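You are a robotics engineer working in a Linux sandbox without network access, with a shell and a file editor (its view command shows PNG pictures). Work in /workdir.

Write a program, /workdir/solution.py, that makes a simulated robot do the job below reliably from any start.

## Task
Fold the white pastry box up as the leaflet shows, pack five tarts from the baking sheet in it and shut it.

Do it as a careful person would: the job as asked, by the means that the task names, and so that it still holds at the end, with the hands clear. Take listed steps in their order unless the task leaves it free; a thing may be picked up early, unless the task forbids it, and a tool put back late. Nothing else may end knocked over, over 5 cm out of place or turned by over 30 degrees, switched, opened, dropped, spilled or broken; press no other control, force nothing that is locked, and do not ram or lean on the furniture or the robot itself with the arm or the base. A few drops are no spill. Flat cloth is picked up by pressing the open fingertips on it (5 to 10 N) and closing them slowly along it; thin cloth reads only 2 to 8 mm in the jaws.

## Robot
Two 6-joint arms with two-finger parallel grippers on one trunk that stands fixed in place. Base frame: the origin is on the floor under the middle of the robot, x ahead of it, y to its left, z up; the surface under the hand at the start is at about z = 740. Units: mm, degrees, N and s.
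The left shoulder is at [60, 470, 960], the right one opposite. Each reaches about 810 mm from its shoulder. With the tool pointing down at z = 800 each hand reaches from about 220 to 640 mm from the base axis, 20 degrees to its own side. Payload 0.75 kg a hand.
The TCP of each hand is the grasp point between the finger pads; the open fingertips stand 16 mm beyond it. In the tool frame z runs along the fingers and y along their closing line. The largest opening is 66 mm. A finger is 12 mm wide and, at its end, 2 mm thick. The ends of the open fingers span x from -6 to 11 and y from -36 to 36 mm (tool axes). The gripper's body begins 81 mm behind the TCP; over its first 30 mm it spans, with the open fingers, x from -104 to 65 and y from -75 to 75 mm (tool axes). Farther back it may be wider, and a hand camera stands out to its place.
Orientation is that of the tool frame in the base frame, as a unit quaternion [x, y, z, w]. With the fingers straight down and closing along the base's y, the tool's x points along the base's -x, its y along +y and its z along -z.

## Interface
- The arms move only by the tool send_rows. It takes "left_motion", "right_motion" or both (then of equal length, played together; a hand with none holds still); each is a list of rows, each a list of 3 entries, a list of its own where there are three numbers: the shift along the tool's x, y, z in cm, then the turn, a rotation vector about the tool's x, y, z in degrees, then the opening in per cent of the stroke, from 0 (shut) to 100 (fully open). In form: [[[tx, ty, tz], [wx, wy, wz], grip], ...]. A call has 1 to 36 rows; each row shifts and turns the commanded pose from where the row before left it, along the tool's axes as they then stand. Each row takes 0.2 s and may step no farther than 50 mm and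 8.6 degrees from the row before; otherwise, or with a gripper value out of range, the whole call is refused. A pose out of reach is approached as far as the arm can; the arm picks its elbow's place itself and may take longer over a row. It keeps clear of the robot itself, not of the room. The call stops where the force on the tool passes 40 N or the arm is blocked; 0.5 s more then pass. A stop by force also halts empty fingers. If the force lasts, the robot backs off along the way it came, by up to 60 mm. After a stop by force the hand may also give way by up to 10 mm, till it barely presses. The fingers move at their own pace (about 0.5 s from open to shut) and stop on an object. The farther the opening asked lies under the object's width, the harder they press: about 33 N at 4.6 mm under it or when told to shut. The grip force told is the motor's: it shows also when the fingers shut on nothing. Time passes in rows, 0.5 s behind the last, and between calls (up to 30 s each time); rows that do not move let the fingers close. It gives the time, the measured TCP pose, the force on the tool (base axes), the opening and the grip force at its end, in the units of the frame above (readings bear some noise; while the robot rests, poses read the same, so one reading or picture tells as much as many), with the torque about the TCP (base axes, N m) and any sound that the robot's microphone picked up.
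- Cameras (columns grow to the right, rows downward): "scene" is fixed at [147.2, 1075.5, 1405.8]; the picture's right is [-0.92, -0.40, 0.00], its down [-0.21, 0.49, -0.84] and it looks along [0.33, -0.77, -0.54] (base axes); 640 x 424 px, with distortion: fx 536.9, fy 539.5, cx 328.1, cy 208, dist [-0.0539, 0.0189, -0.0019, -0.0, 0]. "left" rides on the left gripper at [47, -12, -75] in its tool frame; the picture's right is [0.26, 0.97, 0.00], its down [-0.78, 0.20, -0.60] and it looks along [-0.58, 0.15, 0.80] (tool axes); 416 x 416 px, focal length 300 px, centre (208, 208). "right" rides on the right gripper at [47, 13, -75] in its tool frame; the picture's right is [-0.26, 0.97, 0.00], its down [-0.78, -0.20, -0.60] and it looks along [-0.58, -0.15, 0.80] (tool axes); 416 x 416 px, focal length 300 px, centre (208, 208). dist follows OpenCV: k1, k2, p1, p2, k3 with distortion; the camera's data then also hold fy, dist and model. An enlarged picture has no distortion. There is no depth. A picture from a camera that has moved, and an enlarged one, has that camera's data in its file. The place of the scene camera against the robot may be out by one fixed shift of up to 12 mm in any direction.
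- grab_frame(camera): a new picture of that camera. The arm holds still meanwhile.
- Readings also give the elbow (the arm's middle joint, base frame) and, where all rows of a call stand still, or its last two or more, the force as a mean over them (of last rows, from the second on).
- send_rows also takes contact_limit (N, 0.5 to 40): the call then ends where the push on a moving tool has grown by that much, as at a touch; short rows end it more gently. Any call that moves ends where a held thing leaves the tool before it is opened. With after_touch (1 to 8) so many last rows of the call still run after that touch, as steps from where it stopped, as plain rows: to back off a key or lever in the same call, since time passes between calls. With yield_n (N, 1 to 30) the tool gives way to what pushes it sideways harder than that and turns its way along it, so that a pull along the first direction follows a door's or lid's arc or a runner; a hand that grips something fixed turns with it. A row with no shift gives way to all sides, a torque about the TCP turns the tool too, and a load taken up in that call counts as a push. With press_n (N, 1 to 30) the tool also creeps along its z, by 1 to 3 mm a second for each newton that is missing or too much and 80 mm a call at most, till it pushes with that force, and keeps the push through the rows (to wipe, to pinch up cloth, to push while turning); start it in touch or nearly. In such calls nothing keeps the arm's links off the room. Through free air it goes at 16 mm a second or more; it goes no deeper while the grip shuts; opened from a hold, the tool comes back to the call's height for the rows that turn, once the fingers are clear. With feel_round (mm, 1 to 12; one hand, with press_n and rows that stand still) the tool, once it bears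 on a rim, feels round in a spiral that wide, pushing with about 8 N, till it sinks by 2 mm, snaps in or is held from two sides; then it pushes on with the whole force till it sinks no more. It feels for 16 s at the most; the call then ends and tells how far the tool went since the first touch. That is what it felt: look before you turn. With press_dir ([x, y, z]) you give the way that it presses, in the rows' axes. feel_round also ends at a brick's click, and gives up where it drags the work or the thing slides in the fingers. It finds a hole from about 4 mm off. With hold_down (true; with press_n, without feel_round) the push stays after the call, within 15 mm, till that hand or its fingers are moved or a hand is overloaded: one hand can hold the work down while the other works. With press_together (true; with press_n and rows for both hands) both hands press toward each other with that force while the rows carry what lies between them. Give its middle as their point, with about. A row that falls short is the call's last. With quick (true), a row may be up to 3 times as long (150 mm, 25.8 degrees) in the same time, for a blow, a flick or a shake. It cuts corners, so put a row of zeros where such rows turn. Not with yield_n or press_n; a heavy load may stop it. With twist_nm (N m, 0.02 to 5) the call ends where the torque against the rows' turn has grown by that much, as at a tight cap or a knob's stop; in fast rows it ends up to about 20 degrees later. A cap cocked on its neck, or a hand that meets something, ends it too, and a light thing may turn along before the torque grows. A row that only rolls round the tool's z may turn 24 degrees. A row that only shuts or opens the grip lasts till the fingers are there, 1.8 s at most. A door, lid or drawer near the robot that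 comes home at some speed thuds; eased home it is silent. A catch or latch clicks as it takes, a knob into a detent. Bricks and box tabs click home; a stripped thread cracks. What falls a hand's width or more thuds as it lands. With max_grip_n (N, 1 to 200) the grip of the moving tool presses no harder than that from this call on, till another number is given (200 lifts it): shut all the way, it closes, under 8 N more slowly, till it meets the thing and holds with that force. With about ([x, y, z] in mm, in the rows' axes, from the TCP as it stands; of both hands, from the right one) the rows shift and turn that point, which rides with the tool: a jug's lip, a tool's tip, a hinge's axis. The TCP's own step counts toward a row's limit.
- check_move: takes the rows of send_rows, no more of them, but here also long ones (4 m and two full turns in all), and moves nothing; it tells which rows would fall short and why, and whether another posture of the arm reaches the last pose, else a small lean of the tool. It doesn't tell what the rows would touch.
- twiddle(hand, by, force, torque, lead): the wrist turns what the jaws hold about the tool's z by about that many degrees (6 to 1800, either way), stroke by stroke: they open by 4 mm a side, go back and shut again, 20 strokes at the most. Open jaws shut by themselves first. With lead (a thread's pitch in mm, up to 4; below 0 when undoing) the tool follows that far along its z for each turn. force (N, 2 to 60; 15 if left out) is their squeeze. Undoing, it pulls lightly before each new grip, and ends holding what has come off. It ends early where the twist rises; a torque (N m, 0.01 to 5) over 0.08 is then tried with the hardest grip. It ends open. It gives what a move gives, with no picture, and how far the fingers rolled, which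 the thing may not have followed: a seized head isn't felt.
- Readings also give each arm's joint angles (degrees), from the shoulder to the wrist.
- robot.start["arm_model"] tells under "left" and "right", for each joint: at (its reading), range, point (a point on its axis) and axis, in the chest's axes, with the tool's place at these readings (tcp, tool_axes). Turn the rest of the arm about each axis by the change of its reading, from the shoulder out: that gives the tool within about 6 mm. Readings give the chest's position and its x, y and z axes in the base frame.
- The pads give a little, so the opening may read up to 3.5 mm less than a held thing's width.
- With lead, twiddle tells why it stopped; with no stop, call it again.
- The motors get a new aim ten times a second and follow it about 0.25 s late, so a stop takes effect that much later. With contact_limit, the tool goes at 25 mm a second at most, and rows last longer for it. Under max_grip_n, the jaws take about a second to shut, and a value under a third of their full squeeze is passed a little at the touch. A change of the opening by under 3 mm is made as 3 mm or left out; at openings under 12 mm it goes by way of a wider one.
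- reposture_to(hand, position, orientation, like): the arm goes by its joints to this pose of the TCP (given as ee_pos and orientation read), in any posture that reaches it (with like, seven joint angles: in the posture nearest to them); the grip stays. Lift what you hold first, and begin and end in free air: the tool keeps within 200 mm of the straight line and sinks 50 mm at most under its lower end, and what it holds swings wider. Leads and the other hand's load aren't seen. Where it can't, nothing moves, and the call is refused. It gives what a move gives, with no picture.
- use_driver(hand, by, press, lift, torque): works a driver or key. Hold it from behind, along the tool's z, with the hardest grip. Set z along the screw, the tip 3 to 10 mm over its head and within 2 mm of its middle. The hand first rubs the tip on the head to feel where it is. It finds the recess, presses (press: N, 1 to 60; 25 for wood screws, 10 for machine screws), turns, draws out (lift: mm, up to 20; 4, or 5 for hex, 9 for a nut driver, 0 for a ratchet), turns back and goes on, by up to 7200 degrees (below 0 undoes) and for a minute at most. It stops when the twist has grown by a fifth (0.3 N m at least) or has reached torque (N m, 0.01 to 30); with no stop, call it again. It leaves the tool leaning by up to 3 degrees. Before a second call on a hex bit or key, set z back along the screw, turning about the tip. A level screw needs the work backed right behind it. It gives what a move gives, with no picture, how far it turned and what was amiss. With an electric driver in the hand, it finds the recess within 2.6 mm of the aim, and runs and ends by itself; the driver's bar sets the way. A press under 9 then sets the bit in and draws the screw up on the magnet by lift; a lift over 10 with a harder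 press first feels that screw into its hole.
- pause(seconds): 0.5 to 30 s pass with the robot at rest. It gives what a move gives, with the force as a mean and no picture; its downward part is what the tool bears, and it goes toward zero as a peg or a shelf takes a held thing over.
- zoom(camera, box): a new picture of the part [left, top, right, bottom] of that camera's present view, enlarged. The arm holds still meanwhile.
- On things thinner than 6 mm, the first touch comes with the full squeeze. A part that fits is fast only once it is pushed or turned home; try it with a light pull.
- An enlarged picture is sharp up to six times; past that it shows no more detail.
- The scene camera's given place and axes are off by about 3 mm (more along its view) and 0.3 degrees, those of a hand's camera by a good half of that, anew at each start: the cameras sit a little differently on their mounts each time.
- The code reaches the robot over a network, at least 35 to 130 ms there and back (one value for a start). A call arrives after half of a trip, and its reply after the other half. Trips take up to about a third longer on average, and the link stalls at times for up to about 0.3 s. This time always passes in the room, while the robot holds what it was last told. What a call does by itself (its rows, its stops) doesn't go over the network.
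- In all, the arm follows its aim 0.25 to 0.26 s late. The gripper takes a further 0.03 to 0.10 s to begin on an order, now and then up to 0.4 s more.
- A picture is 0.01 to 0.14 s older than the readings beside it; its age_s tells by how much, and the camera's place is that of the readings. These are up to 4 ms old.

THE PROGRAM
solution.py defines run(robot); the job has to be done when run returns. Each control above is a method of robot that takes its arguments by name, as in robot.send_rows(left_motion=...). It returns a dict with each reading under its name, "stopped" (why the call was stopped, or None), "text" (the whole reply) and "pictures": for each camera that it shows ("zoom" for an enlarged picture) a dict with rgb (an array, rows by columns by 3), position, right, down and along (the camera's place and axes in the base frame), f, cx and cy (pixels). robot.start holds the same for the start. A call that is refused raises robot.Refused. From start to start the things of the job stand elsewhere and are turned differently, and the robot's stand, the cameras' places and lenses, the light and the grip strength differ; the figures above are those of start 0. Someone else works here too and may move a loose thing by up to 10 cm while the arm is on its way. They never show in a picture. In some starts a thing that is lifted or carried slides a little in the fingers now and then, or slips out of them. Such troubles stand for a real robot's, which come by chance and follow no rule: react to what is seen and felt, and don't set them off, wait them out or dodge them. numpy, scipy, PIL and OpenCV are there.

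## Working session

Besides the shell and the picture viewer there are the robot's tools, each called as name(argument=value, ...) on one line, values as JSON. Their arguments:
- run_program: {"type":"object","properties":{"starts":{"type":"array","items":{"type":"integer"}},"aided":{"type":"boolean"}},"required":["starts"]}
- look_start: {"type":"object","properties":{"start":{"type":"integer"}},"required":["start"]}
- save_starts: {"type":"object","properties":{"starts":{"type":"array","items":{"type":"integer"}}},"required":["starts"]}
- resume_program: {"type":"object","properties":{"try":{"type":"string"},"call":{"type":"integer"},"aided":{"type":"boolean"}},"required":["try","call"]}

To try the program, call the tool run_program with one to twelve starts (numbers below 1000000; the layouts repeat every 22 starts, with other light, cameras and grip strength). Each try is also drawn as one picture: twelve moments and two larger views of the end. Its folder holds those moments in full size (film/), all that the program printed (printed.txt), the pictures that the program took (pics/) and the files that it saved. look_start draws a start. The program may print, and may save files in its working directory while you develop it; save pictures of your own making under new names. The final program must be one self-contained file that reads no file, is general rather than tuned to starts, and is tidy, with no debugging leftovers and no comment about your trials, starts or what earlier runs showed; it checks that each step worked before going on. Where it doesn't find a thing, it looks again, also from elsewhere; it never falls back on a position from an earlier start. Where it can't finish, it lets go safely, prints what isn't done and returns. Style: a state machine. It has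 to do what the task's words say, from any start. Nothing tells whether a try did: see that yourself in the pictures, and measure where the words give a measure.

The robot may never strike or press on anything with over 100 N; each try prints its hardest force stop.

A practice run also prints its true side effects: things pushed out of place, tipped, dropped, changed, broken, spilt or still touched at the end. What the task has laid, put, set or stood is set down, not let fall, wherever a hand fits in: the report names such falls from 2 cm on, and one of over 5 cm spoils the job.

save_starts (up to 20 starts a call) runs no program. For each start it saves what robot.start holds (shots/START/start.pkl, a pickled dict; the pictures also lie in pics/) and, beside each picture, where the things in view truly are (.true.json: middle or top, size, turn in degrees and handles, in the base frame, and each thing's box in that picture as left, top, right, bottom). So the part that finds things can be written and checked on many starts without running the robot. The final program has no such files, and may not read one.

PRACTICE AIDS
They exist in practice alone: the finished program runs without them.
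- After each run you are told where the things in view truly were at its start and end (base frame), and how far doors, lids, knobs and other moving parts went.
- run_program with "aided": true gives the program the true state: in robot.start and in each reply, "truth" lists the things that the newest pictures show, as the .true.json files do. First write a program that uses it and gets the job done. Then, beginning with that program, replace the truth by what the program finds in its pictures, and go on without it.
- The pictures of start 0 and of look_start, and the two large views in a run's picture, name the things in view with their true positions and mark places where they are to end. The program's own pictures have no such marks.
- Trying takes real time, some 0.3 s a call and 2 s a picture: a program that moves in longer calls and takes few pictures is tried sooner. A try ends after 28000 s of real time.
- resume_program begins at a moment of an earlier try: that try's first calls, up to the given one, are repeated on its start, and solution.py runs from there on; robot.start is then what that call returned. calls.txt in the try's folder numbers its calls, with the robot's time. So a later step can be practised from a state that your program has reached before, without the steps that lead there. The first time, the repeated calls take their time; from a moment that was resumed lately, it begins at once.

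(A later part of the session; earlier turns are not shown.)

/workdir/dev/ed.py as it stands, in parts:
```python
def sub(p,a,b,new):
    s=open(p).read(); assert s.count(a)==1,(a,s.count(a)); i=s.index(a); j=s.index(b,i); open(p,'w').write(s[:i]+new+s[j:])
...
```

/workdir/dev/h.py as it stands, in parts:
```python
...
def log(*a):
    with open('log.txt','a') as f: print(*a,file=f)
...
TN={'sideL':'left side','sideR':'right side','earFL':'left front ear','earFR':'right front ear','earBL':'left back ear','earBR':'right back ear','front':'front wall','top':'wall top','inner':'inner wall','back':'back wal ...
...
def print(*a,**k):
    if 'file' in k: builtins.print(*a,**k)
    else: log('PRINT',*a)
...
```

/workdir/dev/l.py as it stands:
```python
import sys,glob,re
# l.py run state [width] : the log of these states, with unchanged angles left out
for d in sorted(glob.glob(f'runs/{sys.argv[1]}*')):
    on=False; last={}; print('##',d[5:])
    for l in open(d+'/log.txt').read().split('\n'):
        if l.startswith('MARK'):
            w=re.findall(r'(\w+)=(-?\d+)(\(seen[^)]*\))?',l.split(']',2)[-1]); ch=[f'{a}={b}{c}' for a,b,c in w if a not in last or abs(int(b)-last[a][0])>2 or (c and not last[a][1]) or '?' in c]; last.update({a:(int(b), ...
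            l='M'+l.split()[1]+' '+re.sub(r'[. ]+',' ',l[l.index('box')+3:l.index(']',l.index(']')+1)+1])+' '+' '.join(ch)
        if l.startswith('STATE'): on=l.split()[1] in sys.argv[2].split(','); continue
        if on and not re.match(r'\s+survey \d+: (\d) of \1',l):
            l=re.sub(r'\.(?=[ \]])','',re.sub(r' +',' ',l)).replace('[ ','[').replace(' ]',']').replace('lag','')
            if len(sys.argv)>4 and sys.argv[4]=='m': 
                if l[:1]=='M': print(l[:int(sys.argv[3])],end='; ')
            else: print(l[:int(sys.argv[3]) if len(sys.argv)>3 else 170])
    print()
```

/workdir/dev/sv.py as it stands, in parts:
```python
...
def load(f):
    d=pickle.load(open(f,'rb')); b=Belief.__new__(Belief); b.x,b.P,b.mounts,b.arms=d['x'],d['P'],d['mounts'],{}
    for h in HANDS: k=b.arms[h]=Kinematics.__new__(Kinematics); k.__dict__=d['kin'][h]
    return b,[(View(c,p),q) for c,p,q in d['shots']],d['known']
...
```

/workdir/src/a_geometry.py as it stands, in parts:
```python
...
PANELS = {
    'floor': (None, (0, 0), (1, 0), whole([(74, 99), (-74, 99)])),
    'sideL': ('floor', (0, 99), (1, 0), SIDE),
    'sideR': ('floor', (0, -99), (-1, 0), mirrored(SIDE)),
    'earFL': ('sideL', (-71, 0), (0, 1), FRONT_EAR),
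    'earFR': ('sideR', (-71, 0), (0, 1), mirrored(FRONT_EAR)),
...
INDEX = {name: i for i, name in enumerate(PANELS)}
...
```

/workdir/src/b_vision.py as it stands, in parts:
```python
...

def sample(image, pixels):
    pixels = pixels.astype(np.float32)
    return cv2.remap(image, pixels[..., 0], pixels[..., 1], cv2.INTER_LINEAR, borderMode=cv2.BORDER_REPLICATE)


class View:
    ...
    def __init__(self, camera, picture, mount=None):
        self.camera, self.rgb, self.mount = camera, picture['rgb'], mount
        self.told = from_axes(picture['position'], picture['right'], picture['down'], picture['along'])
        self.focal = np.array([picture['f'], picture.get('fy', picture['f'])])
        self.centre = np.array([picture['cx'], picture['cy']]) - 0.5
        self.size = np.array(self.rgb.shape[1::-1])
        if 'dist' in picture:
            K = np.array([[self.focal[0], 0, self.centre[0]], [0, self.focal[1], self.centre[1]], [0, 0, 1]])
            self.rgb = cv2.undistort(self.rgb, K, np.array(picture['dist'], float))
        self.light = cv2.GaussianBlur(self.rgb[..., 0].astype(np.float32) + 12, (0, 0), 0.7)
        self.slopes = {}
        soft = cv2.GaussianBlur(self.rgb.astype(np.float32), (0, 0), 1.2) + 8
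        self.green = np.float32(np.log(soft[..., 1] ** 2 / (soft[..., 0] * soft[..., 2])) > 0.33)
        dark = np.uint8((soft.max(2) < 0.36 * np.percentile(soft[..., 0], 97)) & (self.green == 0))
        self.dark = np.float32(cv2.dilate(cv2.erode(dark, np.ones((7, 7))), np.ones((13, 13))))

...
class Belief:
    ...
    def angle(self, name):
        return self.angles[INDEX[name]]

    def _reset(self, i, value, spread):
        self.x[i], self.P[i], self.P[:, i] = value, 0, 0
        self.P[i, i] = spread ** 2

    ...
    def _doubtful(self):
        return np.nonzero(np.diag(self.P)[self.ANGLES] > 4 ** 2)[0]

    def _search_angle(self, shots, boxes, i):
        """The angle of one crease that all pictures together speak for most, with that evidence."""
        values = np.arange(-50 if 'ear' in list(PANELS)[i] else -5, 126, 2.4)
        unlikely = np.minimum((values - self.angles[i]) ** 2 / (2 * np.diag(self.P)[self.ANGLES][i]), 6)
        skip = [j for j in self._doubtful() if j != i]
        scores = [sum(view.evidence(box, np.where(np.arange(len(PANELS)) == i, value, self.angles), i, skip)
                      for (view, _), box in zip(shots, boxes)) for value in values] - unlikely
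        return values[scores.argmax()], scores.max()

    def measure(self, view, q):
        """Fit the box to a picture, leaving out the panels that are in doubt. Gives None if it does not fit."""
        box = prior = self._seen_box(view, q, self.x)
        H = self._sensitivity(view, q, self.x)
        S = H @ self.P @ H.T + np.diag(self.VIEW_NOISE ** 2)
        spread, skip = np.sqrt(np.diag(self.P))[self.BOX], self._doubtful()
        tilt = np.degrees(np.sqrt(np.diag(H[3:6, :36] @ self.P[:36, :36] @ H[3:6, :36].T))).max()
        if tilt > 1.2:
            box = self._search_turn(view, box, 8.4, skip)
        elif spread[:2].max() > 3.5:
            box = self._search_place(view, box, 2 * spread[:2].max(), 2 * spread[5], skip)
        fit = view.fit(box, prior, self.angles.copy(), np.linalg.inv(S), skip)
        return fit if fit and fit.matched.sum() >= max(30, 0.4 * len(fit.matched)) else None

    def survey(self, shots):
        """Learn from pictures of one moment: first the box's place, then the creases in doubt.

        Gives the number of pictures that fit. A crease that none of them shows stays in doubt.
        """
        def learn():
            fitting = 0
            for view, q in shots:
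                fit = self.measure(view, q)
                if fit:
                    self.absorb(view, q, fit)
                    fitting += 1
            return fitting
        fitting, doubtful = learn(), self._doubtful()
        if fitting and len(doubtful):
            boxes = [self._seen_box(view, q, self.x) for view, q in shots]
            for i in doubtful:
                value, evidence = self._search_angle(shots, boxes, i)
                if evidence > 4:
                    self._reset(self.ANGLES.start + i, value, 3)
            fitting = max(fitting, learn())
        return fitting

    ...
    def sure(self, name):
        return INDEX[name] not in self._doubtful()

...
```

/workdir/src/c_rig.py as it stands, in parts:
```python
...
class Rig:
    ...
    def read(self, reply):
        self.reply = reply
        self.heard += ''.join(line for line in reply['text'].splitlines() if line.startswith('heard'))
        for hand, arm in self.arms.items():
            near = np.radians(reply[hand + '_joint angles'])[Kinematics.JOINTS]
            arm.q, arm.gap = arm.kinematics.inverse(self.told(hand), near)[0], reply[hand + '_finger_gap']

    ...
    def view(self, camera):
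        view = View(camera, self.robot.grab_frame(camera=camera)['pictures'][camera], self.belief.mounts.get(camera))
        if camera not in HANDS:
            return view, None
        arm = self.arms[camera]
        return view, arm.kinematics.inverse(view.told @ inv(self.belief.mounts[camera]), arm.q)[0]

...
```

```bash
cd /workdir; python dev/l.py 065_start10 back 150 | head -32; python dev/l.py 065_start0 shut 190 | head -70; cat dev/sv.py
```

```text
## 065_start10
M433 [371 -99 90][365,-96,90] 
 59 tipped [364,-96,90,tilt7] l:[0.3 -1.6 1] F[-3 1 4] g66 r:[-0.6 -0.7 -0.5] F[7 8 -6] g9
 60 scooped [365,-98,89] lid=4 l:[-0.3 -3.2 1.1] F[-5 3 5] g66 r:[1.3 -0.2 -0.6] F[-7 -7 11] g9
 61 raised [366,-97,89,tilt2] earBL=90 back=91 lid=18 l:[-0.2 -2.4 -1.8] F[-9 12 -0] g66 r:[0.6 0.1 -0.3] F[-6 -7 10] g9
M463 [372 -99 89][367,-96,89] back=44(seen 50?) lid=7(seen 15?)
 64 tipped [367,-96,89,tilt6] earBL=87 inner=92 back=43 lid=7 l:[-0.5 -1.9 0.1] F[-3 1 4] g66 r:[-1 -0.8 -0.1] F[7 8 -6] g9
 65 scooped [367,-97,89] l:[-0.9 -2.4 -0.6] F[-5 2 4] g66 r:[0.9 -0.5 -0.1] F[-6 -7 13] g9
 66 raised [367,-97,89] earBL=90 lid=20 l:[-0.3 -3.9 0] F[-9 12 0] g66 r:[0.3 -0.3 -0.2] F[-6 -8 9] g9
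M493 [374 -98 89][368,-96,89] back=45(seen 50?) lid=8(seen 15?)
 69 tipped [367,-96,89,tilt6] earBL=87 lid=8 l:[0.3 -1.2 0.4] F[-3 1 2] g66 r:[0 -0.4 0.5] F[7 7 -4] g9
 70 scooped [367,-98,88] l:[0.7 -2.1 0.4] F[-5 2 4] g66 r:[2 -0.5 0.1] F[-7 -7 12] g9
 71 raised [367,-96,89] earBL=90 lid=20 l:[0.3 -4.6 0.4] F[-8 12 -1] g66 r:[0.5 0.4 0.4] F[-2 -4 9] g9
M523 [373 -99 89][368,-96,89] back=46(seen 50?) lid=8(seen 15?)
 74 tipped [367,-96,89,tilt7] earBL=87 lid=8 l:[1.1 -1.6 0.2] F[-4 2 3] g66 r:[-0.2 0.1 0.1] F[7 7 -5] g9
 75 scooped [367,-98,88] l:[0 -2.7 1] F[-5 4 3] g66 r:[1.5 -0 -0.4] F[-7 -8 12] g9
 76 raised [368,-97,88] earBL=90 lid=20 l:[1.4 -3.2 -0.3] F[-10 12 -1] g66 r:[0 0.9 -0.3] F[-1 -2 11] g9
M553 [374 -99 88][368,-96,88] back=46(seen 50?) lid=8(seen 15?)
 79 tipped [368,-97,88,tilt6] earBL=87 lid=8 l:[1.8 -2.1 1.1] F[-5 2 3] g66 r:[-0.2 -0.1 0] F[7 7 -5] g9
 80 scooped [369,-98,88] l:[1 -2.3 1.5] F[-6 4 4] g66 r:[1.8 0.3 -0.3] F[-7 -8 12] g9
 81 raised [369,-98,88] earBL=90 lid=20 l:[1.8 -3.9 -0.1] F[-8 12 0] g66 r:[1.1 0.5 -0.1] F[-6 -8 11] g9
M583 [375 -100 88][370,-97,88] back=46(seen 50?) lid=8(seen 15?)
 84 tipped [370,-98,87,tilt7] earBL=87 top=87 lid=8 l:[1.8 -1.8 1] F[-5 2 3] g66 r:[0 -0.2 -0.1] F[7 7 -6] g9
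 85 scooped [371,-101,87] l:[2.5 -3.3 1] F[-5 3 4] g66 r:[2.3 -0.4 -0.3] F[-5 -7 10] g9
 86 raised [371,-100,87] earBL=90 lid=20 l:[3.2 -4.2 -0.7] F[-9 13 -1] g66 r:[1.2 0 -0.3] F[-5 -7 9] g9
PRINT Not done: raising the back wall; folding the lid's flap; packing five tarts; shutting the lid; pushing the box off the baking sheet's place; put
END 994.4 box[377 -101 87][372,-98,87] sideL=90 sideR=90 earFL=90 earFR=90 earBL=87 earBR=88 front=89 top=86 inner=93 back=45(seen 50?) lid=8(seen 15?


## 065_start0
TARTS [(-23, -18, 11), (-24, 44, 11), (30, 57, 11), (17, -57, 11), (37, 0, 11)]
 93 behind [373,-98,90] back=42 l:[1.4 0.2 -3.1] F[-0 -0 -7] g50 r:[0.9 1 -0.3] F[-5 -4 5] g0
 94 lowered [373,-96,90] back=91 lid=62 l:[0.1 -1.5 -3.6] F[-5 8 6] g50 r:[-1 2.5 -0.6] F[-4 -1 2] g0
 95 above [373,-97,90] l:[1.1 -1.1 -3.8] F[-0 1 2] g50
 96 astride [373,-91,90] back=86 lid=80 l:[1.2 -1.1 -3.7] F[-0 1 0] g50 r:[3.6 -0.2 2.2] F[0 -3 5] g38
 97 backed [373,-93,91] back=90 lid=77 l:[-7.7 7.2 1.4] F[-6 11 3] g50 r:[4.3 -0.5 3.4] F[-2 -3 3] g38
 98 flap 92 push 2.3 [373,-96,91] l:[-4.5 3.9 1] F[-2 6 -0] g50 r:[0 -0.5 0.4] F[9 5 -3] g38
 99 flap 93 push 3.2 [373,-96,91] l:[-4.2 4.1 0.4] F[-4 8 -0] g50 r:[0.2 -0.7 -0.1] F[4 1 -2] g38
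 100 flap 93 push 4.0 [374,-97,91] l:[-4 4.3 0.1] F[2 5 -5] g50 r:[0.2 -0.8 -0.8] F[5 -2 -1] g39
 101 flap 143 push 4.8 [373,-107,90] lid=74 l:[6.6 -6.4 -3.1] F[-1 3 -4] g50 r:[-8.4 -4.6 -3.4] F[-0 -1 -4] g38
 102 in 142 [373,-107,90] lid=89 flap=15 l:[5.9 -4.8 -4] F[2 1 -5] g50 r:[-7.6 -5.7 -7.7] F[-1 -2 10] g38
 103 eased [375,-112,90] lid=78 flap=29 l:[-1.8 1.1 -2.1] F[8 -8 -7] g50 r:[-0.7 -1.5 -3.7] F[-6 -8 1] g38
 104 home [375,-112,90] back=88 lid=87 l:[-2 1 -2.5] F[7 -7 -7] g50 r:[1.3 -2.3 -1.6] F[1 1 4] g38
 survey 106: 5 of 6 fit
M690 [374 -114 90][375,-112,90] back=51(seen 89) lid=52(seen 72?) flap=30(seen 70?)
TARTS [(-23, -18, 11), (-24, 44, 11), (30, 57, 11), (17, -57, 11), (37, 0, 11)]
 107 behind [377,-113,91] back=83 lid=68 l:[0.5 -0.4 0.3] F[-3 7 2] g50 r:[3.8 1.1 1.4] F[-5 -5 4] g0
 108 lowered [377,-112,91] l:[0.5 -2.4 -5.1] F[7 -10 -8] g50 r:[3 0.8 1.3] F[-5 -4 4] g0
 109 above [377,-112,91] l:[0.8 -3.6 -1.7] F[-1 2 4] g50
 110 astride [377,-110,91] lid=75 flap=46 l:[1 -5 -1] F[2 -1 2] g50 r:[4.3 -0.8 0.4] F[1 -0 5] g38
 111 backed [377,-111,91] l:[-4 4.6 0.4] F[-6 9 3] g50 r:[4.6 -1 1.4] F[1 -1 3] g38
 112 flap 98 push 2.3 [377,-113,91] back=87 lid=79 flap=40 l:[-1.1 3.1 -0.7] F[-2 5 0] g50 r:[1 -0.6 -0.4] F[-6 -6 1] g38
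 113 in 114 [377,-114,90] lid=89 flap=4 l:[1.6 0.4 -1.7] F[-2 5 0] g50 r:[-2.8 -2.9 -6.4] F[-0 -2 11] g38
 114 eased [377,-115,90] lid=81 flap=23 l:[-0.6 1.4 -4.1] F[8 -8 -6] g50 r:[-1 -0.1 -3.7] F[-6 -7 2] g38
 115 home [377,-115,90] lid=89 l:[-0.7 1.4 -4.7] F[7 -7 -6] g50 r:[1.5 -2.1 1.2] F[-3 -2 4] g38
M737 [376 -117 90][377,-115,90] lid=53(seen 72?) flap=24(seen 70?)
TARTS [(-23, -18, 11), (-24, 44, 11), (30, 57, 11), (17, -57, 11), (37, 0, 11)]
 118 behind [377,-115,91] back=83 lid=67 l:[0.4 0.4 2.4] F[-4 6 4] g50 r:[3 0.9 1.4] F[-5 -5 5] g0
 119 lowered [377,-114,91] lid=70 l:[-0.8 -1.8 -0.3] F[9 -10 -6] g50 r:[2 0.7 1.2] F[-4 -5 4] g0
 120 above [377,-114,91] lid=73 l:[1.5 -2.3 3.9] F[-3 6 5] g50
 121 astride [377,-114,91] lid=78 flap=34 l:[2.2 -3.5 4.2] F[-4 6 3] g50 r:[2.2 0.7 0.5] F[2 0 5] g39
 122 backed [377,-114,91] l:[-4.8 1.3 3.7] F[-6 9 3] g50 r:[2.3 0.5 1.1] F[-0 -0 4] g39
 123 flap 95 push 2.3 [377,-116,91] back=86 lid=81 l:[-2.6 1.3 2.2] F[-1 4 1] g50 r:[0.9 -0.1 -0.1] F[-7 -6 2] g39
 124 in 99 [377,-116,91] lid=92 flap=1 l:[-1.8 0.8 1.8] F[-2 4 0] g50 r:[-0.2 1.4 -6.2] F[-2 -6 14] g38
 125 eased [377,-117,90] lid=82 flap=21 l:[-2.3 0.2 0.6] F[8 -8 -6] g50 r:[-1.4 -1.2 -3.1] F[-7 -7 2] g38
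 126 home [377,-117,90] lid=89 l:[-2.4 0.2 0.1] F[6 -8 -6] g50 r:[0 -1.8 -0.7] F[1 1 4] g38
M784 [376 -119 90][377,-117,90] lid=54(seen 72?) flap=21(seen 70?)
TARTS [(-23, -18, 11), (-24, 44, 11), (30, 57, 11), (17, -57, 11), (37, 0, 11)]
 129 behind [378,-116,91] back=83 lid=66 l:[0.8 0.8 1] F[-6 6 2] g50 r:[1.6 1.5 -0.4] F[-6 -5 5] g0
 130 lowered [378,-116,91] lid=71 l:[0.7 0.9 0.3] F[8 -11 -6] g50 r:[1.1 1.7 -0.1] F[-5 -4 4] g0
 131 above [378,-115,91] lid=74 l:[0.6 -0.8 5.6] F[-4 5 4] g50
 132 astride [378,-115,91] back=86 lid=78 flap=28 l:[1.3 -2 5.6] F[-3 5 2] g50 r:[2.6 -0.8 1.5] F[1 1 5] g38
 133 backed [378,-116,91] l:[-4.1 2.4 1.7] F[-7 10 4] g50 r:[3.2 -1.4 2.7] F[-0 -0 3] g38
 134 flap 110 push 2.3 [378,-119,90] back=88 l:[-0.3 -1.4 1] F[-3 6 0] g50 r:[-3.4 -2.8 0.2] F[-6 -6 2] g38
 135 in 113 [378,-119,90] lid=90 flap=2 l:[0.2 -1.2 0.4] F[-2 6 0] g50 r:[-3.8 -2.9 -6.4] F[-2 -2 12] g38
 136 eased [378,-119,90] lid=82 flap=20 l:[-1.8 0.1 0.9] F[9 -9 -6] g50 r:[-1 -1.2 -2.6] F[-6 -7 1] g38
 137 home [378,-119,90] lid=90 l:[-1.9 0.2 0.4] F[6 -8 -5] g50 r:[1 -3 0.9] F[1 0 5] g38
 survey 138: 2 of 3 fit
 survey 139: 4 of 6 fit
M834 [377 -122 90][378,-119,90] lid=54(seen 72?) flap=21(seen 70?)
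TARTS [(-23, -18, 11), (-24, 44, 11), (30, 57, 11), (17, -57, 11), (37, 0, 11)]
 140 behind [379,-120,91] back=84 lid=68 l:[1 0.6 -1.2] F[-1 4 3] g50 r:[3.3 0.8 1] F[-6 -5 5] g0
 141 lowered [379,-119,91] l:[0.3 -2.6 -1.1] F[6 -10 -8] g50 r:[2.2 0.7 1.2] F[-4 -4 4] g0
 142 above [379,-119,91] l:[0.2 -3.7 0] F[4 -4 -3] g50
 143 astride [379,-119,91] lid=78 flap=28 l:[0.7 -5.5 0.1] F[2 -4 -2] g50 r:[2.2 -0.5 -0.1] F[1 1 4] g38
 144 backed [379,-120,91] l:[-3 2.3 1.3] F[-7 9 3] g50 r:[2.4 -0.8 0.7] F[1 0 4] g38
 145 flap 107 push 2.3 [379,-121,91] back=88 l:[-0.5 -0.2 0.4] F[-3 4 0] g50 r:[-2.7 -2.8 -1.7] F[-6 -6 2] g38
 146 in 114 [379,-121,91] lid=90 flap=2 l:[-0.2 0 -0.1] F[-2 4 0] g50 r:[-4.6 -2.5 -6.2] F[-4 -2 12] g37
 147 eased [379,-123,90] lid=82 flap=19 l:[-0.2 1.9 -2.6] F[8 -8 -7] g50 r:[-0.7 -1.7 -2.8] F[-6 -6 2] g38
 148 home [379,-123,90] lid=90 l:[-0.2 2 -3.1] F[7 -7 -5] g50 r:[0.9 -2.3 -0.1] F[1 1 5] g38
M881 [378 -126 90][379,-123,90] lid=54(seen 72?) flap=20(seen 70?)
TARTS [(-23, -18, 11), (-24, 44, 11), (30, 57, 11), (17, -57, 11), (37, 0, 11)]
 151 behind [380,-123,91] back=83 lid=68 l:[0.6 -2.1 0.8] F[0 0 3] g50 r:[2 -0.8 0.4] F[-5 -5 6] g0
 152 lowered [380,-122,91] l:[2.3 -4.1 -4.6] F[7 -10 -7] g50 r:[1.2 -0.9 0.6] F[-4 -5 5] g0
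 153 above [380,-122,91] lid=71 l:[1.4 -5.9 0.8] F[-1 3 4] g50
 154 astride [380,-122,91] lid=78 flap=28 l:[1.4 -6.6 1.5] F[-2 2 3] g50 r:[1.3 -0.7 0.6] F[2 0 4] g38
 155 backed [380,-124,91] back=87 l:[-3 3.8 0.2] F[-6 10 3] g50 r:[1.6 -1.3 1.6] F[0 -0 4] g38
 156 flap 112 push 2.3 [380,-127,91] back=90 l:[2 0.1 -1.7] F[-4 5 0] g50 r:[-1.9 -3.3 -1.1] F[-8 -5 2] g38
 157 in 119 [380,-127,91] lid=90 flap=1 l:[1.3 2.1 -2.5] F[-2 5 -0] g50 r:[-4.8 -2.8 -5.7] F[-6 -3 15] g37
# sv.py file [name=value,spread ...]: re-run a saved survey offline
import pickle,sys,glob,time,numpy as np
exec(''.join(open(f).read() for f in sorted(glob.glob('src/[a-b]_*')))); np.set_printoptions(precision=0,suppress=True,linewidth=200)
h=open('dev/h.py').read(); exec(h[h.index('TN='):h.index('def tang')]); exec(h[h.index('def overlay'):h.index('def survey')])
def load(f):
    d=pickle.load(open(f,'rb')); b=Belief.__new__(Belief); b.x,b.P,b.mounts,b.arms=d['x'],d['P'],d['mounts'],{}
    for h in HANDS: k=b.arms[h]=Kinematics.__new__(Kinematics); k.__dict__=d['kin'][h]
    return b,[(View(c,p),q) for c,p,q in d['shots']],d['known']
def show(b,known):
    t=lambda n: known.get('white pastry box '+TN[n],{}).get('now',0); c=known['white pastry box']
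    return f"box{b.x[b.BOX][[0,1,5]]}[{c['centre'][0]:.0f},{c['centre'][1]:.0f},{c['yaw']+90:.0f}] "+' '.join(f'{n}={t(n):.0f}({b.angle(n):.0f}{"" if b.sure(n) else "?"})' for n in TN if max(abs(b.angle(n)),abs(t(n)))>2.5)
if __name__=='__main__':
    b,shots,known=load(glob.glob(f'runs/{sys.argv[1]}*/survey{int(sys.argv[2]):03d}.pkl')[0])
    for a in sys.argv[3:]: n,v=a.split('='); b.expect_angle(n,*map(float,v.split(',')))
    t=time.time(); print(b.survey(shots),show(b,known),f'{time.time()-t:.1f}s'); cv2.imwrite('dev/v.png',overlay(b,shots))
```

```bash
cd /workdir; ls runs/065_start10/survey* | tail -8 | head -3; ls runs/065_start10/survey* | tr '\n' ' ' | sed 's/runs.065_start10.survey//g'; python dev/sv.py 065_start10 63; python -c "
import cv2,numpy as np
a=cv2.imread('dev/v.png'); w=a.shape[1]//2; cv2.imwrite('dev/v.png',cv2.resize(np.vstack([a[:,:w],a[:,w:2*w]]),None,fx=.8,fy=.8,interpolation=cv2.INTER_AREA))"
```

```text
runs/065_start10/survey072.pkl
runs/065_start10/survey073.pkl
runs/065_start10/survey077.pkl
020.pkl 024.pkl 026.pkl 028.pkl 030.pkl 032.pkl 036.pkl 040.pkl 041.pkl 045.pkl 046.pkl 048.pkl 050.pkl 052.pkl 053.pkl 055.pkl 057.pkl 058.pkl 062.pkl 063.pkl 067.pkl 068.pkl 072.pkl 073.pkl 077.pkl 078.pkl 082.pkl 083.pkl 087.pkl 088.pkl 6 box[372. -99.  89.][367,-96,89] sideL=90(91) sideR=90(90) earFL=90(90) earFR=90(90) earBL=87(86) earBR=90(88) front=89(89) top=89(87) inner=90(93) back=44(50?) lid=7(15?) wingL=91(91) wingR=90(90) 4.9s
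```

View /workdir/dev/v.png

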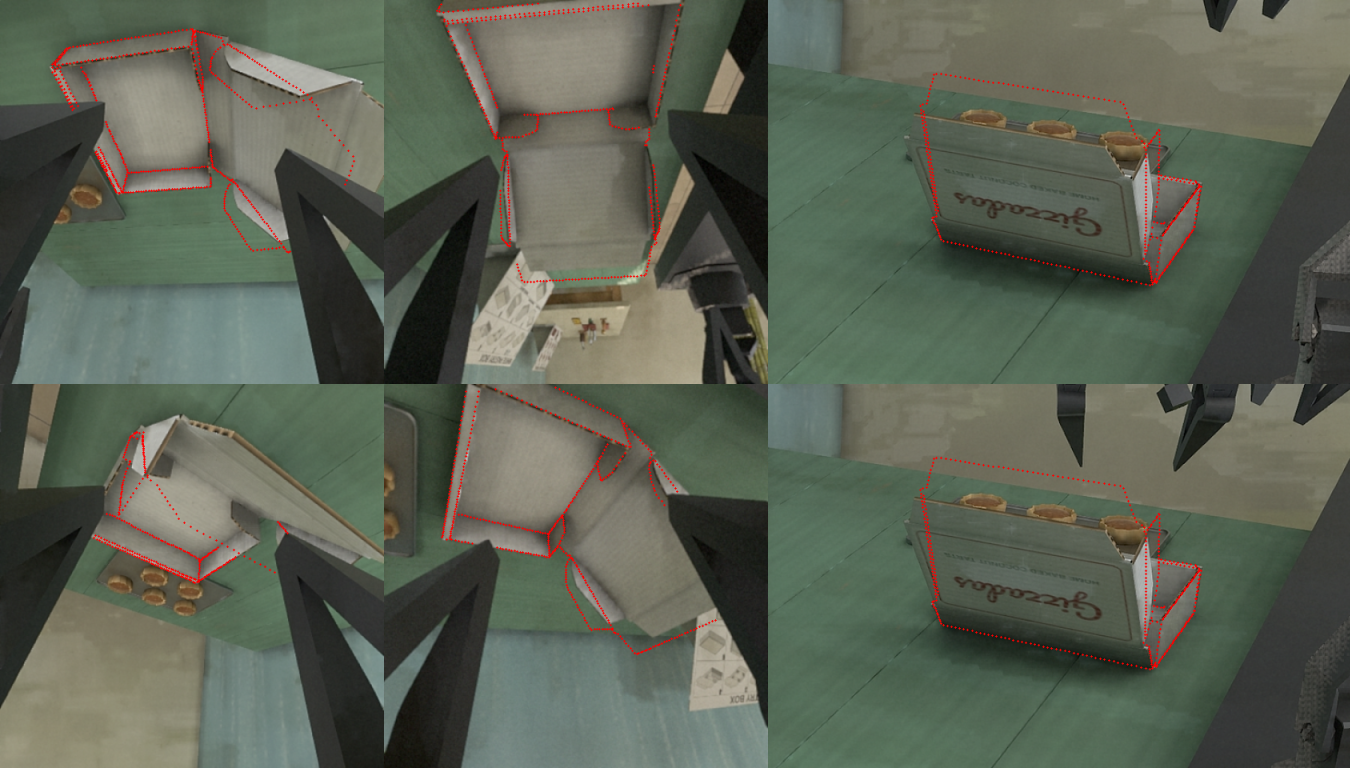

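```bash
cd /workdir; python -c "
import cv2,numpy as np
f=lambda r,n:cv2.resize(cv2.imread(f'runs/065_start{r}/snap{n:03d}.jpg')[20:400,100:560],None,fx=.9,fy=.9)
cv2.imwrite('dev/v.png',np.vstack([np.hstack([f(0,n) for n in (95,96,97)]),np.hstack([f(0,n) for n in (100,101,102)])]))"; for r in 5 6 8 9 12 13 16 17; do python dev/l.py 065_start$r shut 150 | grep -E 'astride|backed|flap [0-9]| in ' | sed 's/F\[[^]]*\] g[0-9]*//g' | cut -c5- | tr '\n' ';' | tr -s ' '; echo; done
```

```text
astride [377,-91,90] lid=67 l:[2.2 3.1 -2.3] r:[3.8 -0.2 0.7] ;backed [377,-92,90] earBL=90 l:[-3 3.1 1.2] r:[4.5 -0.7 2] ;flap 85 push 2.3 [377,-94,90] flap=91 l:[-1.9 3.9 -0.1] r:[5.6 0.8 -0.5] ;flap 89 push 3.9 [377,-94,90] flap=97 l:[-1.9 3.3 -0.2] r:[3.6 1 -1.3] ;flap 96 push 5.1 [377,-94,90] flap=102 l:[-1.5 2.5 -0.2] r:[1.2 1.2 -2.1] ; in 101 [375,-95,90] lid=80 flap=106 l:[0.5 0.8 -1] r:[1.5 -1.5 -2.2] ;
astride [373,-94,89] lid=66 flap=50 l:[2 -1.3 0.5] r:[1.7 0.9 0.8] ;backed [373,-95,90] l:[-2.4 3.3 1.2] r:[2.5 1.5 1.7] ; flap 89 push 2.3 [374,-96,90] flap=96 l:[-2 3.7 0.2] r:[4 2 0.5] ; flap 95 push 3.5 [374,-96,90] flap=102 l:[-1.7 4 -0.2] r:[1.2 2 -0.5] ; in 96 [374,-97,90] lid=79 l:[-0.5 3.8 -0.8] r:[2.2 1.7 -2] ;
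astride [371,-101,91] flap=47 l:[2.4 1.7 1.8] r:[1.7 -0.9 1.1] ;backed [371,-102,91] earBL=90 l:[-3 1.3 1.3] r:[2.9 -1.2 2.2] ;flap 90 push 2.3 [372,-103,91] lid=68 flap=95 l:[-1.8 2.7 -0.1] r:[4 1.5 1.2] ;flap 93 push 3.4 [372,-104,91] flap=100 l:[-1.1 3.4 -1.2] r:[3.2 1.8 0.6] ;flap 103 push 4.2 [372,-104,91] flap=108 l:[-1.2 3.5 -1.1] r:[-1.4 1.6 -0.1] ;in 102 [372,-105,91] lid=80 l:[-0 2.6 -1.8] r:[0.2 1.2 -0.8] ;
astride [372,-108,89] lid=65 flap=49 l:[1.3 1.2 -2] r:[2 0.1 -0.5] ;backed [372,-108,90] earBL=90 l:[-3.4 3.6 0.4] r:[2.7 -0.1 1.1] ; flap 85 push 2.3 [373,-110,90] flap=90 l:[-1.6 5.6 -2.1] r:[5.7 2.4 -0.9] ; flap 92 push 3.9 [373,-111,90] flap=98 l:[-1 5.8 -2.8] r:[3.2 2 -1.5] ; flap 100 push 4.8 [373,-112,90] flap=105 l:[0.2 5.1 -3.4] r:[0.9 1.4 -2.3] ; in 109 [372,-113,89] lid=78 flap=113 l:[1.8 4.1 -4.2] r:[-0.7 0.7 -3.5] ;
astride [379,-98,90] lid=65 l:[0.4 0 -1] r:[1 0.5 -1.7] ;backed [379,-99,90] l:[-2.8 0.5 2.3] r:[1.6 0.8 0] ;flap 89 push 2.3 [380,-101,91] flap=94 l:[-1.6 2.1 0.1] r:[4 3.4 -0.7] ;flap 92 push 3.5 [380,-101,91] l:[-1.8 2.2 0.2] r:[2.5 3.4 -1.6] ; flap 98 push 4.4 [380,-101,91] flap=102 l:[-1.7 2.3 -0] r:[-0.1 3.5 -2.7] ; in 102 [380,-101,90] lid=80 flap=108 l:[-0.5 1.4 -0.8] r:[-0 2.5 -1.7] ;
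 astride [377,-96,89] lid=67 flap=48 l:[0.5 -0.2 1.2] r:[1.6 0.8 2.4] ; backed [377,-96,89] l:[-3.7 1.5 1.9] r:[2 0.6 3.1] ; flap 90 push 2.3 [379,-98,90] flap=94 l:[-2.3 3.8 -0.4] r:[3.5 2.4 2.3] ; flap 97 push 3.4 [379,-98,90] flap=101 l:[-1.7 3.9 -0.9] r:[1.2 2.2 1.1] ; in 100 [378,-98,89] lid=80 flap=105 l:[-1.3 3.9 -1.7] r:[-0.2 1.4 0.3] ;
 astride [375,-95,89] lid=66 l:[1.9 1.9 -0.8] r:[0.3 0.1 -0.1] ; backed [375,-96,89] l:[-3.1 0.8 2.2] r:[0.9 -0 1.6] ; flap 89 push 2.3 [377,-97,90] flap=93 l:[-2.5 2.6 0.8] r:[3.6 3.2 0.7] ; flap 99 push 3.5 [378,-97,90] flap=102 l:[-1.3 3 -0.3] r:[0.5 3.2 -0] ; in 98 [378,-98,90] lid=80 l:[-0.8 2.9 -0.8] r:[1.3 3.8 -0.8] ;
astride [372,-97,89] lid=66 l:[0.6 -2.7 1.6] r:[-1.2 0 1.2] ;backed [372,-98,89] earBR=90 l:[-2.8 2.4 1.6] r:[-0.4 0.2 2.1] ;flap 94 push 2.3 [373,-100,90] flap=95 l:[-1.4 3.7 0.4] r:[3 1.9 2.6] ;flap 98 push 3.0 [373,-100,90] flap=99 l:[-1.2 5 -0.9] r:[1.2 2.2 2] ;in 103 [373,-100,90] lid=80 flap=106 l:[-0.6 5.5 -1.3] r:[-0.6 2.6 -1.1] ;
```

View /workdir/dev/v.png

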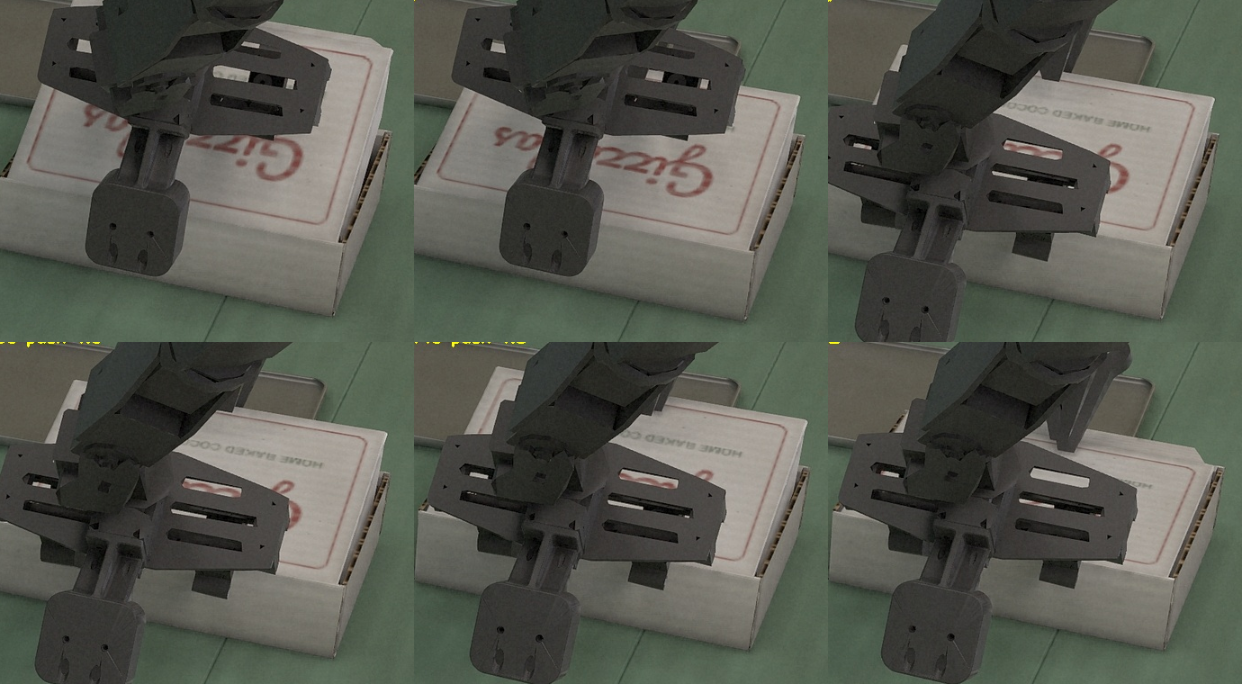

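```bash
cd /workdir; for r in 0 17 5 8; do python dev/l.py 065_start$r back,flap 150 | tail -7; done; grep -h 'MARK' runs/065_start0/log.txt | sed -n '/MARK 4[5-9]/p;/MARK 6[0-3]/p' | sed 's/.*inner=[0-9]*//' 
```

```text
 60 tipped [370,-99,90,tilt7] l:[0 0.9 -1.1] F[-3 1 3] g66 r:[0.8 -0.9 -1.4] F[6 6 -5] g8
 61 scooped [370,-101,90] lid=4 l:[-1.7 -0.5 -0.6] F[-5 4 3] g66 r:[2.3 -0.9 -1] F[-6 -7 12] g8
 62 raised [371,-100,90,tilt1] back=91 lid=17 l:[-2 -0.2 -3.8] F[-9 12 1] g66 r:[1.6 -0.6 -0.9] F[-2 -5 9] g8
M476 [370 -105 90][371,-99,90] back=44 lid=5
 64 pinched [370,-103,91] back=44 lid=5 r:[2.5 -1.7 -0.2] F[-3 -4 13] g8
M497 [371 -107 90][373,-100,90] back=44(seen 39) lid=4(seen 8) flap=46(seen 106)

 55 raised [371,-101,89,tilt3] lid=18 l:[1.6 1.4 -0.5] F[-9 12 1] g66 r:[0.4 1 2.7] F[1 -1 8] g8
M441 [371 -100 89][370,-101,89] back=-1(seen 42) lid=6
 57 pinched [370,-100,89] inner=92 lid=6 r:[-0.1 -1.5 -0.3] F[-4 -4 13] g8
M461 [372 -99 89][371,-99,89] lid=6(seen 17) flap=45(seen 29)
 59 pinched [372,-100,89] flap=35 r:[0.9 -0.1 0.2] F[4 2 13] g8
M483 [372 -97 89][372,-99,89] 

 59 tipped [374,-97,90,tilt7] l:[-2.3 3.5 4.7] F[-3 1 4] g66 r:[2 -1.1 -0.9] F[7 7 -6] g8
 60 scooped [373,-97,90] lid=4 l:[-1 0.9 3.8] F[-5 3 4] g66 r:[2.6 -1.8 0] F[-6 -5 10] g8
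 61 raised [374,-96,90,tilt1] back=91 lid=18 l:[-0.8 1.4 -0.6] F[-10 10 -0] g66 r:[1.7 -1 0.2] F[-1 -1 8] g8
M460 [370 -98 90][376,-96,90] back=44 lid=7
 63 pinched [376,-95,90] back=44 lid=6 r:[0.3 1.6 0.2] F[1 2 14] g8
M483 [371 -95 90][377,-93,90] flap=45(seen 41)

 51 tipped [368,-99,91,tilt7] l:[3.4 1.2 -0.8] F[-2 2 3] g66 r:[-0.3 0.5 -0.5] F[7 6 -4] g8
 52 scooped [369,-100,90] lid=4 l:[3.2 1 0.5] F[-4 3 4] g66 r:[1.5 1.6 -0.5] F[-5 -7 10] g8
 53 raised [370,-99,90,tilt2] earBL=90 earBR=90 back=91 lid=19 l:[3.5 -0.1 -2.3] F[-9 11 -0] g66 r:[0.8 2.3 -0.1] F[-3 -5 9] g8
M425 [370 -105 90][370,-98,91] earBR=90(seen 87) back=44(seen 41) lid=7(seen 12)
 55 pinched [370,-102,91] earBL=86 back=44 lid=7 r:[0.1 0.5 0.3] F[1 1 15] g8
M445 [371 -104 91][370,-102,91] flap=44

MARK 46 call 46 t=58 box[317. 125. -10.][317,130,-10] 
(seen 94) wingL=91 wingR=90
(seen 93) back=44 lid=5 wingL=91 wingR=90
 back=44(seen 39) lid=4(seen 8) flap=46(seen 106) wingL=91 wingR=90
 back=42 lid=4 flap=46(seen 107) wingL=91 wingR=90
 back=42 lid=4 flap=46(seen 107) wingL=91 wingR=90
```

```bash
cd /workdir; cat dev/reg.py; sed -n '/^PANELS/,/^class Kinem/p' src/a_geometry.py
```

```text
# reg.py pattern : re-run all saved surveys, list creases that come out wrong or unsure
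import sys; sys.path.insert(0,'dev')
from sv import *
from multiprocessing import Pool
def one(f):
    b,shots,known=load(f); doubt=[list(PANELS)[i] for i in b._doubtful()]
    if not doubt: return None
    t=time.time(); n=b.survey(shots); tr=lambda n: known.get('white pastry box '+TN[n],{}).get('now',0)
    bad=[f'{k}={tr(k):.0f}({b.angle(k):.0f}{"" if b.sure(k) else "?"})' for k in TN if abs(b.angle(k)-tr(k))>5 or not b.sure(k)]
    return f[5:-4],n,len(doubt),bad,time.time()-t
fs=[]; last=None
for f in sorted(glob.glob(f'runs/{sys.argv[1]}*/survey*.pkl')):
    k=pickle.load(open(f,'rb'))['shots'][0][1]['rgb'].sum()
    if k!=last: fs.append(f)
    last=k
R=[r for r in Pool(2).map(one,fs) if r]
for r in R:
    if r[3] or r[1]<2: print(*r[:3],*r[3])
print(len(R),'surveys',np.mean([r[4] for r in R]).round(1),'s')
PANELS = {
    'floor': (None, (0, 0), (1, 0), whole([(74, 99), (-74, 99)])),
    'sideL': ('floor', (0, 99), (1, 0), SIDE),
    'sideR': ('floor', (0, -99), (-1, 0), mirrored(SIDE)),
    'earFL': ('sideL', (-71, 0), (0, 1), FRONT_EAR),
    'earFR': ('sideR', (-71, 0), (0, 1), mirrored(FRONT_EAR)),
    'earBL': ('sideL', (71, 0), (0, -1), BACK_EAR),
    'earBR': ('sideR', (71, 0), (0, -1), mirrored(BACK_EAR)),
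    'front': ('floor', (-74, 0), (0, 1), whole([(-74, 100.5), (-119, 100.5)])),
    'top': ('front', (-119, 0), (0, 1), whole([(-119, 96.5), (-126, 96.5)])),
    'inner': ('top', (-126, 0), (0, 1), whole(INNER)),
    'back': ('floor', (74, 0), (0, -1), whole([(119.5, 99.2), (74, 99.2)])),
    'lid': ('back', (119.5, 0), (0, -1), whole([(257, 94.5), (119.5, 94.5)])),
    'flap': ('lid', (257, 0), (0, -1), whole([(294.2, 77.6), (257, 89)])),
    'wingL': ('lid', (0, 94.5), (1, 0), WING),
    'wingR': ('lid', (0, -94.5), (-1, 0), mirrored(WING)),
}
INDEX = {name: i for i, name in enumerate(PANELS)}
PARENT = [INDEX.get(panel[0], -1) for panel in PANELS.values()]
PIVOTS = np.array([panel[1] + (0,) for panel in PANELS.values()], float)
AXES = np.array([panel[2] + (0,) for panel in PANELS.values()], float)
MASK_ORIGIN = (180, 150)


def blank_tables():
    """Which creases carry each panel, each panel's mask, and samples of all outlines.

    A sample holds its panel, its place, its tangent, its outward normal and the panel across a crease (or -1).
    """
    carried = np.zeros((len(PANELS), len(PANELS)), bool)
    masks = np.zeros((len(PANELS), 300, 480), np.uint8)
    for i, panel in enumerate(PANELS.values()):
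        cv2.fillPoly(masks[i], [np.int32((np.array(panel[3]) + MASK_ORIGIN) * 16)], 1, shift=4)
        if i:
            carried[i] = carried[PARENT[i]]
            carried[i, i] = True
    samples = []
    for i, panel in enumerate(PANELS.values()):
        joined = [j for j in range(len(PANELS)) if PARENT[j] == i or PARENT[i] == j]
        for loop in [panel[3]] + ([] if i else [SLOT, mirrored(SLOT)]):
            for a, b in zip(np.array(loop, float), np.roll(loop, -1, 0)):
                length = np.linalg.norm(b - a)
                tangent, count = (b - a) / length, int(length / 4)
                outward = np.array([tangent[1], -tangent[0]])
                for k in range(count):
                    place = a + (b - a) * (k + 0.5) / count
                    col, row = np.round(place + 1.2 * outward + MASK_ORIGIN).astype(int)
                    across = [j for j in joined if masks[j, row, col]] + [-1]
                    samples.append([i, *place, *tangent, *outward, across[0]])
    return carried, masks, np.array(samples)


CARRIED, MASKS, SAMPLES = blank_tables()


def panel_frames(angles):
    """Each panel's move from the flat blank to its folded place, in the box frame."""
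    turns = rot(AXES * np.radians(angles)[:, None])
    frames = [np.eye(4)]
    for i in range(1, len(PANELS)):
        frames.append(frames[PARENT[i]] @ pose(PIVOTS[i] - turns[i] @ PIVOTS[i], turns[i]))
    return np.array(frames)


def hidden(frames, eye, points, owners):
    """Which points some panel other than their own hides from the eye."""
    result, distance = np.zeros(len(points), bool), np.linalg.norm(eye - points, axis=1)
    for i, frame in enumerate(frames):
        local, e = apply(inv(frame), points), apply(inv(frame), eye)
        for w in (-1.2, 1.2):
            t = (w - local[:, 2]) / (e[2] - local[:, 2] + 1e-9)
            hit = local[:, :2] + t[:, None] * (e[:2] - local[:, :2]) + MASK_ORIGIN
            near = (t * distance > 2) & (t < 1) & (owners != i) & (hit > 0).all(1) & (hit < (479, 299)).all(1)
            col, row = np.round(hit[near]).astype(int).T
            result[near] |= MASKS[i, row, col] > 0
    return result


def visible_edges(angles, eye):
    """Outline samples that the eye sees: panel, place, tangent, outward normal, and whether the edge is cut."""
    frames = panel_frames(angles)
    panel, across = SAMPLES[:, 0].astype(int), SAMPLES[:, 7].astype(int)
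    height = np.einsum('ki,ki->k', frames[:, :3, 2], eye - frames[:, :3, 3])
    face = np.sign(height)
    crease, bend = across >= 0, angles[np.maximum(panel, across)]
    shared = crease & (face[panel] == face[across])
    inset = shared * face[panel] * HALF_CARD * np.tan(np.radians(np.clip(bend, -90, 90)) / 2)
    flat = np.c_[SAMPLES[:, 1:3] - SAMPLES[:, 5:7] * inset[:, None], face[panel] * HALF_CARD]
    R = frames[panel, :3, :3]
    points = np.einsum('nij,nj->ni', R, flat) + frames[panel, :3, 3]
    keep = ~crease | ((np.abs(bend) > 35) & (~shared | (panel > across)))
    keep &= np.abs(height[panel]) > 0.1 * np.linalg.norm(eye - points, axis=1)
    keep[keep] = ~hidden(frames, eye, points[keep], panel[keep])
    tangent = np.einsum('nij,nj->ni', R[:, :, :2], SAMPLES[:, 3:5])
    outward = np.einsum('nij,nj->ni', R[:, :, :2], SAMPLES[:, 5:7])
    return panel[keep], points[keep], tangent[keep], outward[keep], ~crease[keep]
```

```bash
cd /workdir; nproc; cp -r src src_065; cat dev/ed.py; head -12 src/a_geometry.py; cat > /tmp/e1.py <<'E'
exec(open('dev/ed.py').read())
sub(B,'''        self.light = cv2.GaussianBlur(''','''        self.rgb = balanced(self.rgb)
        self.light = cv2.GaussianBlur(''')
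sub(B,'''def sample(image, pixels):''','''TABLE_TINT = np.array([-0.26, 0, -0.25])


def balanced(rgb):
    """The picture without its colour cast, which shows in the green table top."""
    tint = np.log(cv2.resize(rgb, None, fx=0.25, fy=0.25, interpolation=cv2.INTER_AREA).reshape(-1, 3) + 8.0)
    tint -= tint[:, 1:2]
    table = tint[np.abs(tint - TABLE_TINT).max(1) < 0.15]
    return rgb if len(table) < 300 else np.float32(rgb * np.exp(TABLE_TINT - np.median(table, 0)))


def sample(image, pixels):''')
s=open(B).read(); a=s.index('    def _search_angle('); b=s.index('    def measure(')
s=s[:a]+'''    def _search_angles(self, shots, boxes, creases):
        """The angles of a chain of creases that all pictures together speak for most, with that evidence."""
        last = np.arange(-50 if 'ear' in list(PANELS)[creases[0]] else -5, 126, 2.4)
        values = np.array(list(itertools.product(*[np.arange(-2, 96, 6.4)] * (len(creases) - 1), last)))
        trials = np.tile(self.angles, (len(values), 1))
        trials[:, creases] = values
        unlikely = np.minimum(((trials - self.angles) ** 2 / (2 * np.diag(self.P)[self.ANGLES])).sum(1), 6)
        skip = [j for j in self._doubtful() if j not in creases]
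        scores = [sum(view.evidence(box, angles, creases[0], skip) for (view, _), box in zip(shots, boxes))
                  for angles in trials] - unlikely
        return values[scores.argmax()], scores.max()

'''+s[b:]
open(B,'w').write(s)
sub(B,'''                value, evidence = self._search_angle(shots, boxes, i)
                if evidence > 4:
                    self._reset(self.ANGLES.start + i, value, 3)
''','''                creases = [j for j in [i] + [INDEX['lid']] * (i == INDEX['back']) if j in self._doubtful()]
                values, evidence = self._search_angles(shots, boxes, creases) if creases else ((), 0)
                for j, value in zip(creases, values if evidence > 4 else ()):
                    self._reset(self.ANGLES.start + j, value, 3)
''')
sub(A,'import cv2','import itertools\n\nimport cv2')
E
python /tmp/e1.py; cat > dev/reg2.py <<'E'
# raised-lid surveys: truth from the next fresh mark is not needed, the stage tells it
import sys; sys.path.insert(0,'dev')
from sv import *
from multiprocessing import Pool
def one(f):
    b,shots,known=load(f); doubt=[list(PANELS)[i] for i in b._doubtful()]
    if not {'back','lid','flap'}&set(doubt): return None
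    pr=b.angles[10:13].copy()
    t=time.time(); n=b.survey(shots); tr=lambda n: known.get('white pastry box '+TN[n],{}).get('now',0)
    return f"{f[5:-14]}#{f[-7:-4]} {n}/{len(shots)} "+' '.join(f'{tr(k):.0f}({b.angle(k):.0f}{"" if b.sure(k) else "?"})' for k in ('back','lid','flap'))+f' {time.time()-t:.0f}s'
fs=[]; last=None
for f in sorted(sum([glob.glob(f'runs/{a}*/survey*.pkl') for a in sys.argv[1:]],[])):
    d=pickle.load(open(f,'rb')); k=d['shots'][-3][1]['rgb'].sum()
    if k!=last and not (('065_start10' in f and int(f[-7:-4])>64) or ('065_start0' in f and int(f[-7:-4])>117)): fs.append(f)
    last=k
for r in Pool(2).imap(one,fs):
    if r: print(r,flush=True)
E
time python dev/reg2.py 065 | paste - - -
```

```text
2
def sub(p,a,b,new):
    s=open(p).read(); assert s.count(a)==1,(a,s.count(a)); i=s.index(a); j=s.index(b,i); open(p,'w').write(s[:i]+new+s[j:])
def rep(p,old,new):
    s=open(p).read(); assert s.count(old)==1,(old,s.count(old)); open(p,'w').write(s.replace(old,new))
A='src/a_geometry.py'; B='src/b_vision.py'; D='src/d_hands.py'; C='src/c_rig.py'; E='src/e_tarts.py'; F='src/f_job.py'
"""Fold the pastry box, pack five tarts in it and shut it.

Lengths are in mm and crease angles in degrees. The box frame lies in the middle of the floor panel:
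u points to the lid, v to the left, w up.
"""
import cv2
import numpy as np
from scipy.spatial.transform import Rotation

TABLE = 740.0
HANDS = ('left', 'right')
SIGN = {'left': 1, 'right': -1}
065_start0#063 3/3 44(43) 5(8) 2(-0) 3s	065_start0#065 3/3 44(39) 4(8) 46(106) 3s	065_start0#105 3/3 88(85) 52(72?) 30(70?) 2s
065_start0#106 5/6 51(89) 52(72?) 30(70?) 4s	065_start0#116 3/3 88(85) 53(72?) 24(70?) 2s	065_start0#117 6/6 52(86) 53(72?) 24(70?) 5s
065_start10#062 3/3 44(50?) 7(15?) 2(-0) 3s	065_start10#063 6/6 44(50?) 7(15?) 2(-0) 5s	065_start12#063 3/3 44(44) 7(7) 2(-0) 3s
065_start12#065 3/3 44(42) 6(7) 45(39) 4s	065_start12#104 3/3 87(85) 90(92) 88(46) 2s	065_start13#069 3/3 -0(44) 7(8) 1(-0) 3s
065_start13#071 3/3 -0(43) 7(8) 45(45) 3s	065_start13#109 3/3 87(84) 92(109) 88(70?) 2s	065_start13#110 6/6 87(84) 92(109) 88(58) 3s
065_start16#070 3/3 44(44) 8(9) 2(-0) 2s	065_start16#072 3/3 44(42) 8(11) 45(37) 3s	065_start16#110 3/3 87(89) 92(91) 87(47) 2s
065_start17#056 3/3 -1(42) 6(7) 1(-0) 2s	065_start17#058 3/3 -1(37) 6(17) 45(29) 3s	065_start17#060 3/3 -1(42) 6(8) 46(40) 3s
065_start17#098 3/3 87(83) 93(111) 87(70?) 2s	065_start17#099 3/6 87(83) 93(110) 87(70?) 3s	065_start17#100 3/3 87(83) 93(110) 87(69) 2s
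065_start2#061 3/3 44(43) 6(8) 2(-0) 2s	065_start2#063 3/3 44(43) 5(7) 45(40) 3s	065_start4#066 3/3 44(43) 6(8) 2(-0) 2s
065_start4#068 3/3 44(42) 6(9) 45(38) 3s	065_start5#062 3/3 44(44) 7(7) 2(-0) 2s	065_start5#064 3/3 44(43) 6(6) 45(41) 3s
065_start5#103 3/3 87(86) 93(94) 87(42) 2s	065_start6#065 3/3 44(44) 7(8) 2(-0) 2s	065_start6#067 3/3 44(43) 7(7) 46(46) 3s
065_start6#105 3/3 87(86) 91(91) 88(126) 2s	065_start8#054 3/3 44(41) 7(12) 1(-0) 2s	065_start8#056 3/3 44(43) 7(8) 44(44) 3s
065_start8#095 3/3 87(88) 92(91) 87(49) 2s	065_start9#065 3/3 44(44) 7(7) 2(-0) 3s	065_start9#067 3/3 44(45) 6(5) 46(47) 4s
065_start9#106 3/3 87(88) 90(89) 89(52) 2s		Traceback (most recent call last):
  File "/tmp/e1.py", line 2, in <module>
    sub(B,'''        self.light = cv2.GaussianBlur(''','''        self.rgb = balanced(self.rgb)
    ~~~^^^^^^^^^^^^^^^^^^^^^^^^^^^^^^^^^^^^^^^^^^^^^^^^^^^^^^^^^^^^^^^^^^^^^^^^^^^^^^^^^^^^^^^^
            self.light = cv2.GaussianBlur(''')
            ^^^^^^^^^^^^^^^^^^^^^^^^^^^^^^^^^^
TypeError: sub() missing 1 required positional argument: 'new'

real	1m3.517s
user	1m57.260s
sys	0m4.238s
```

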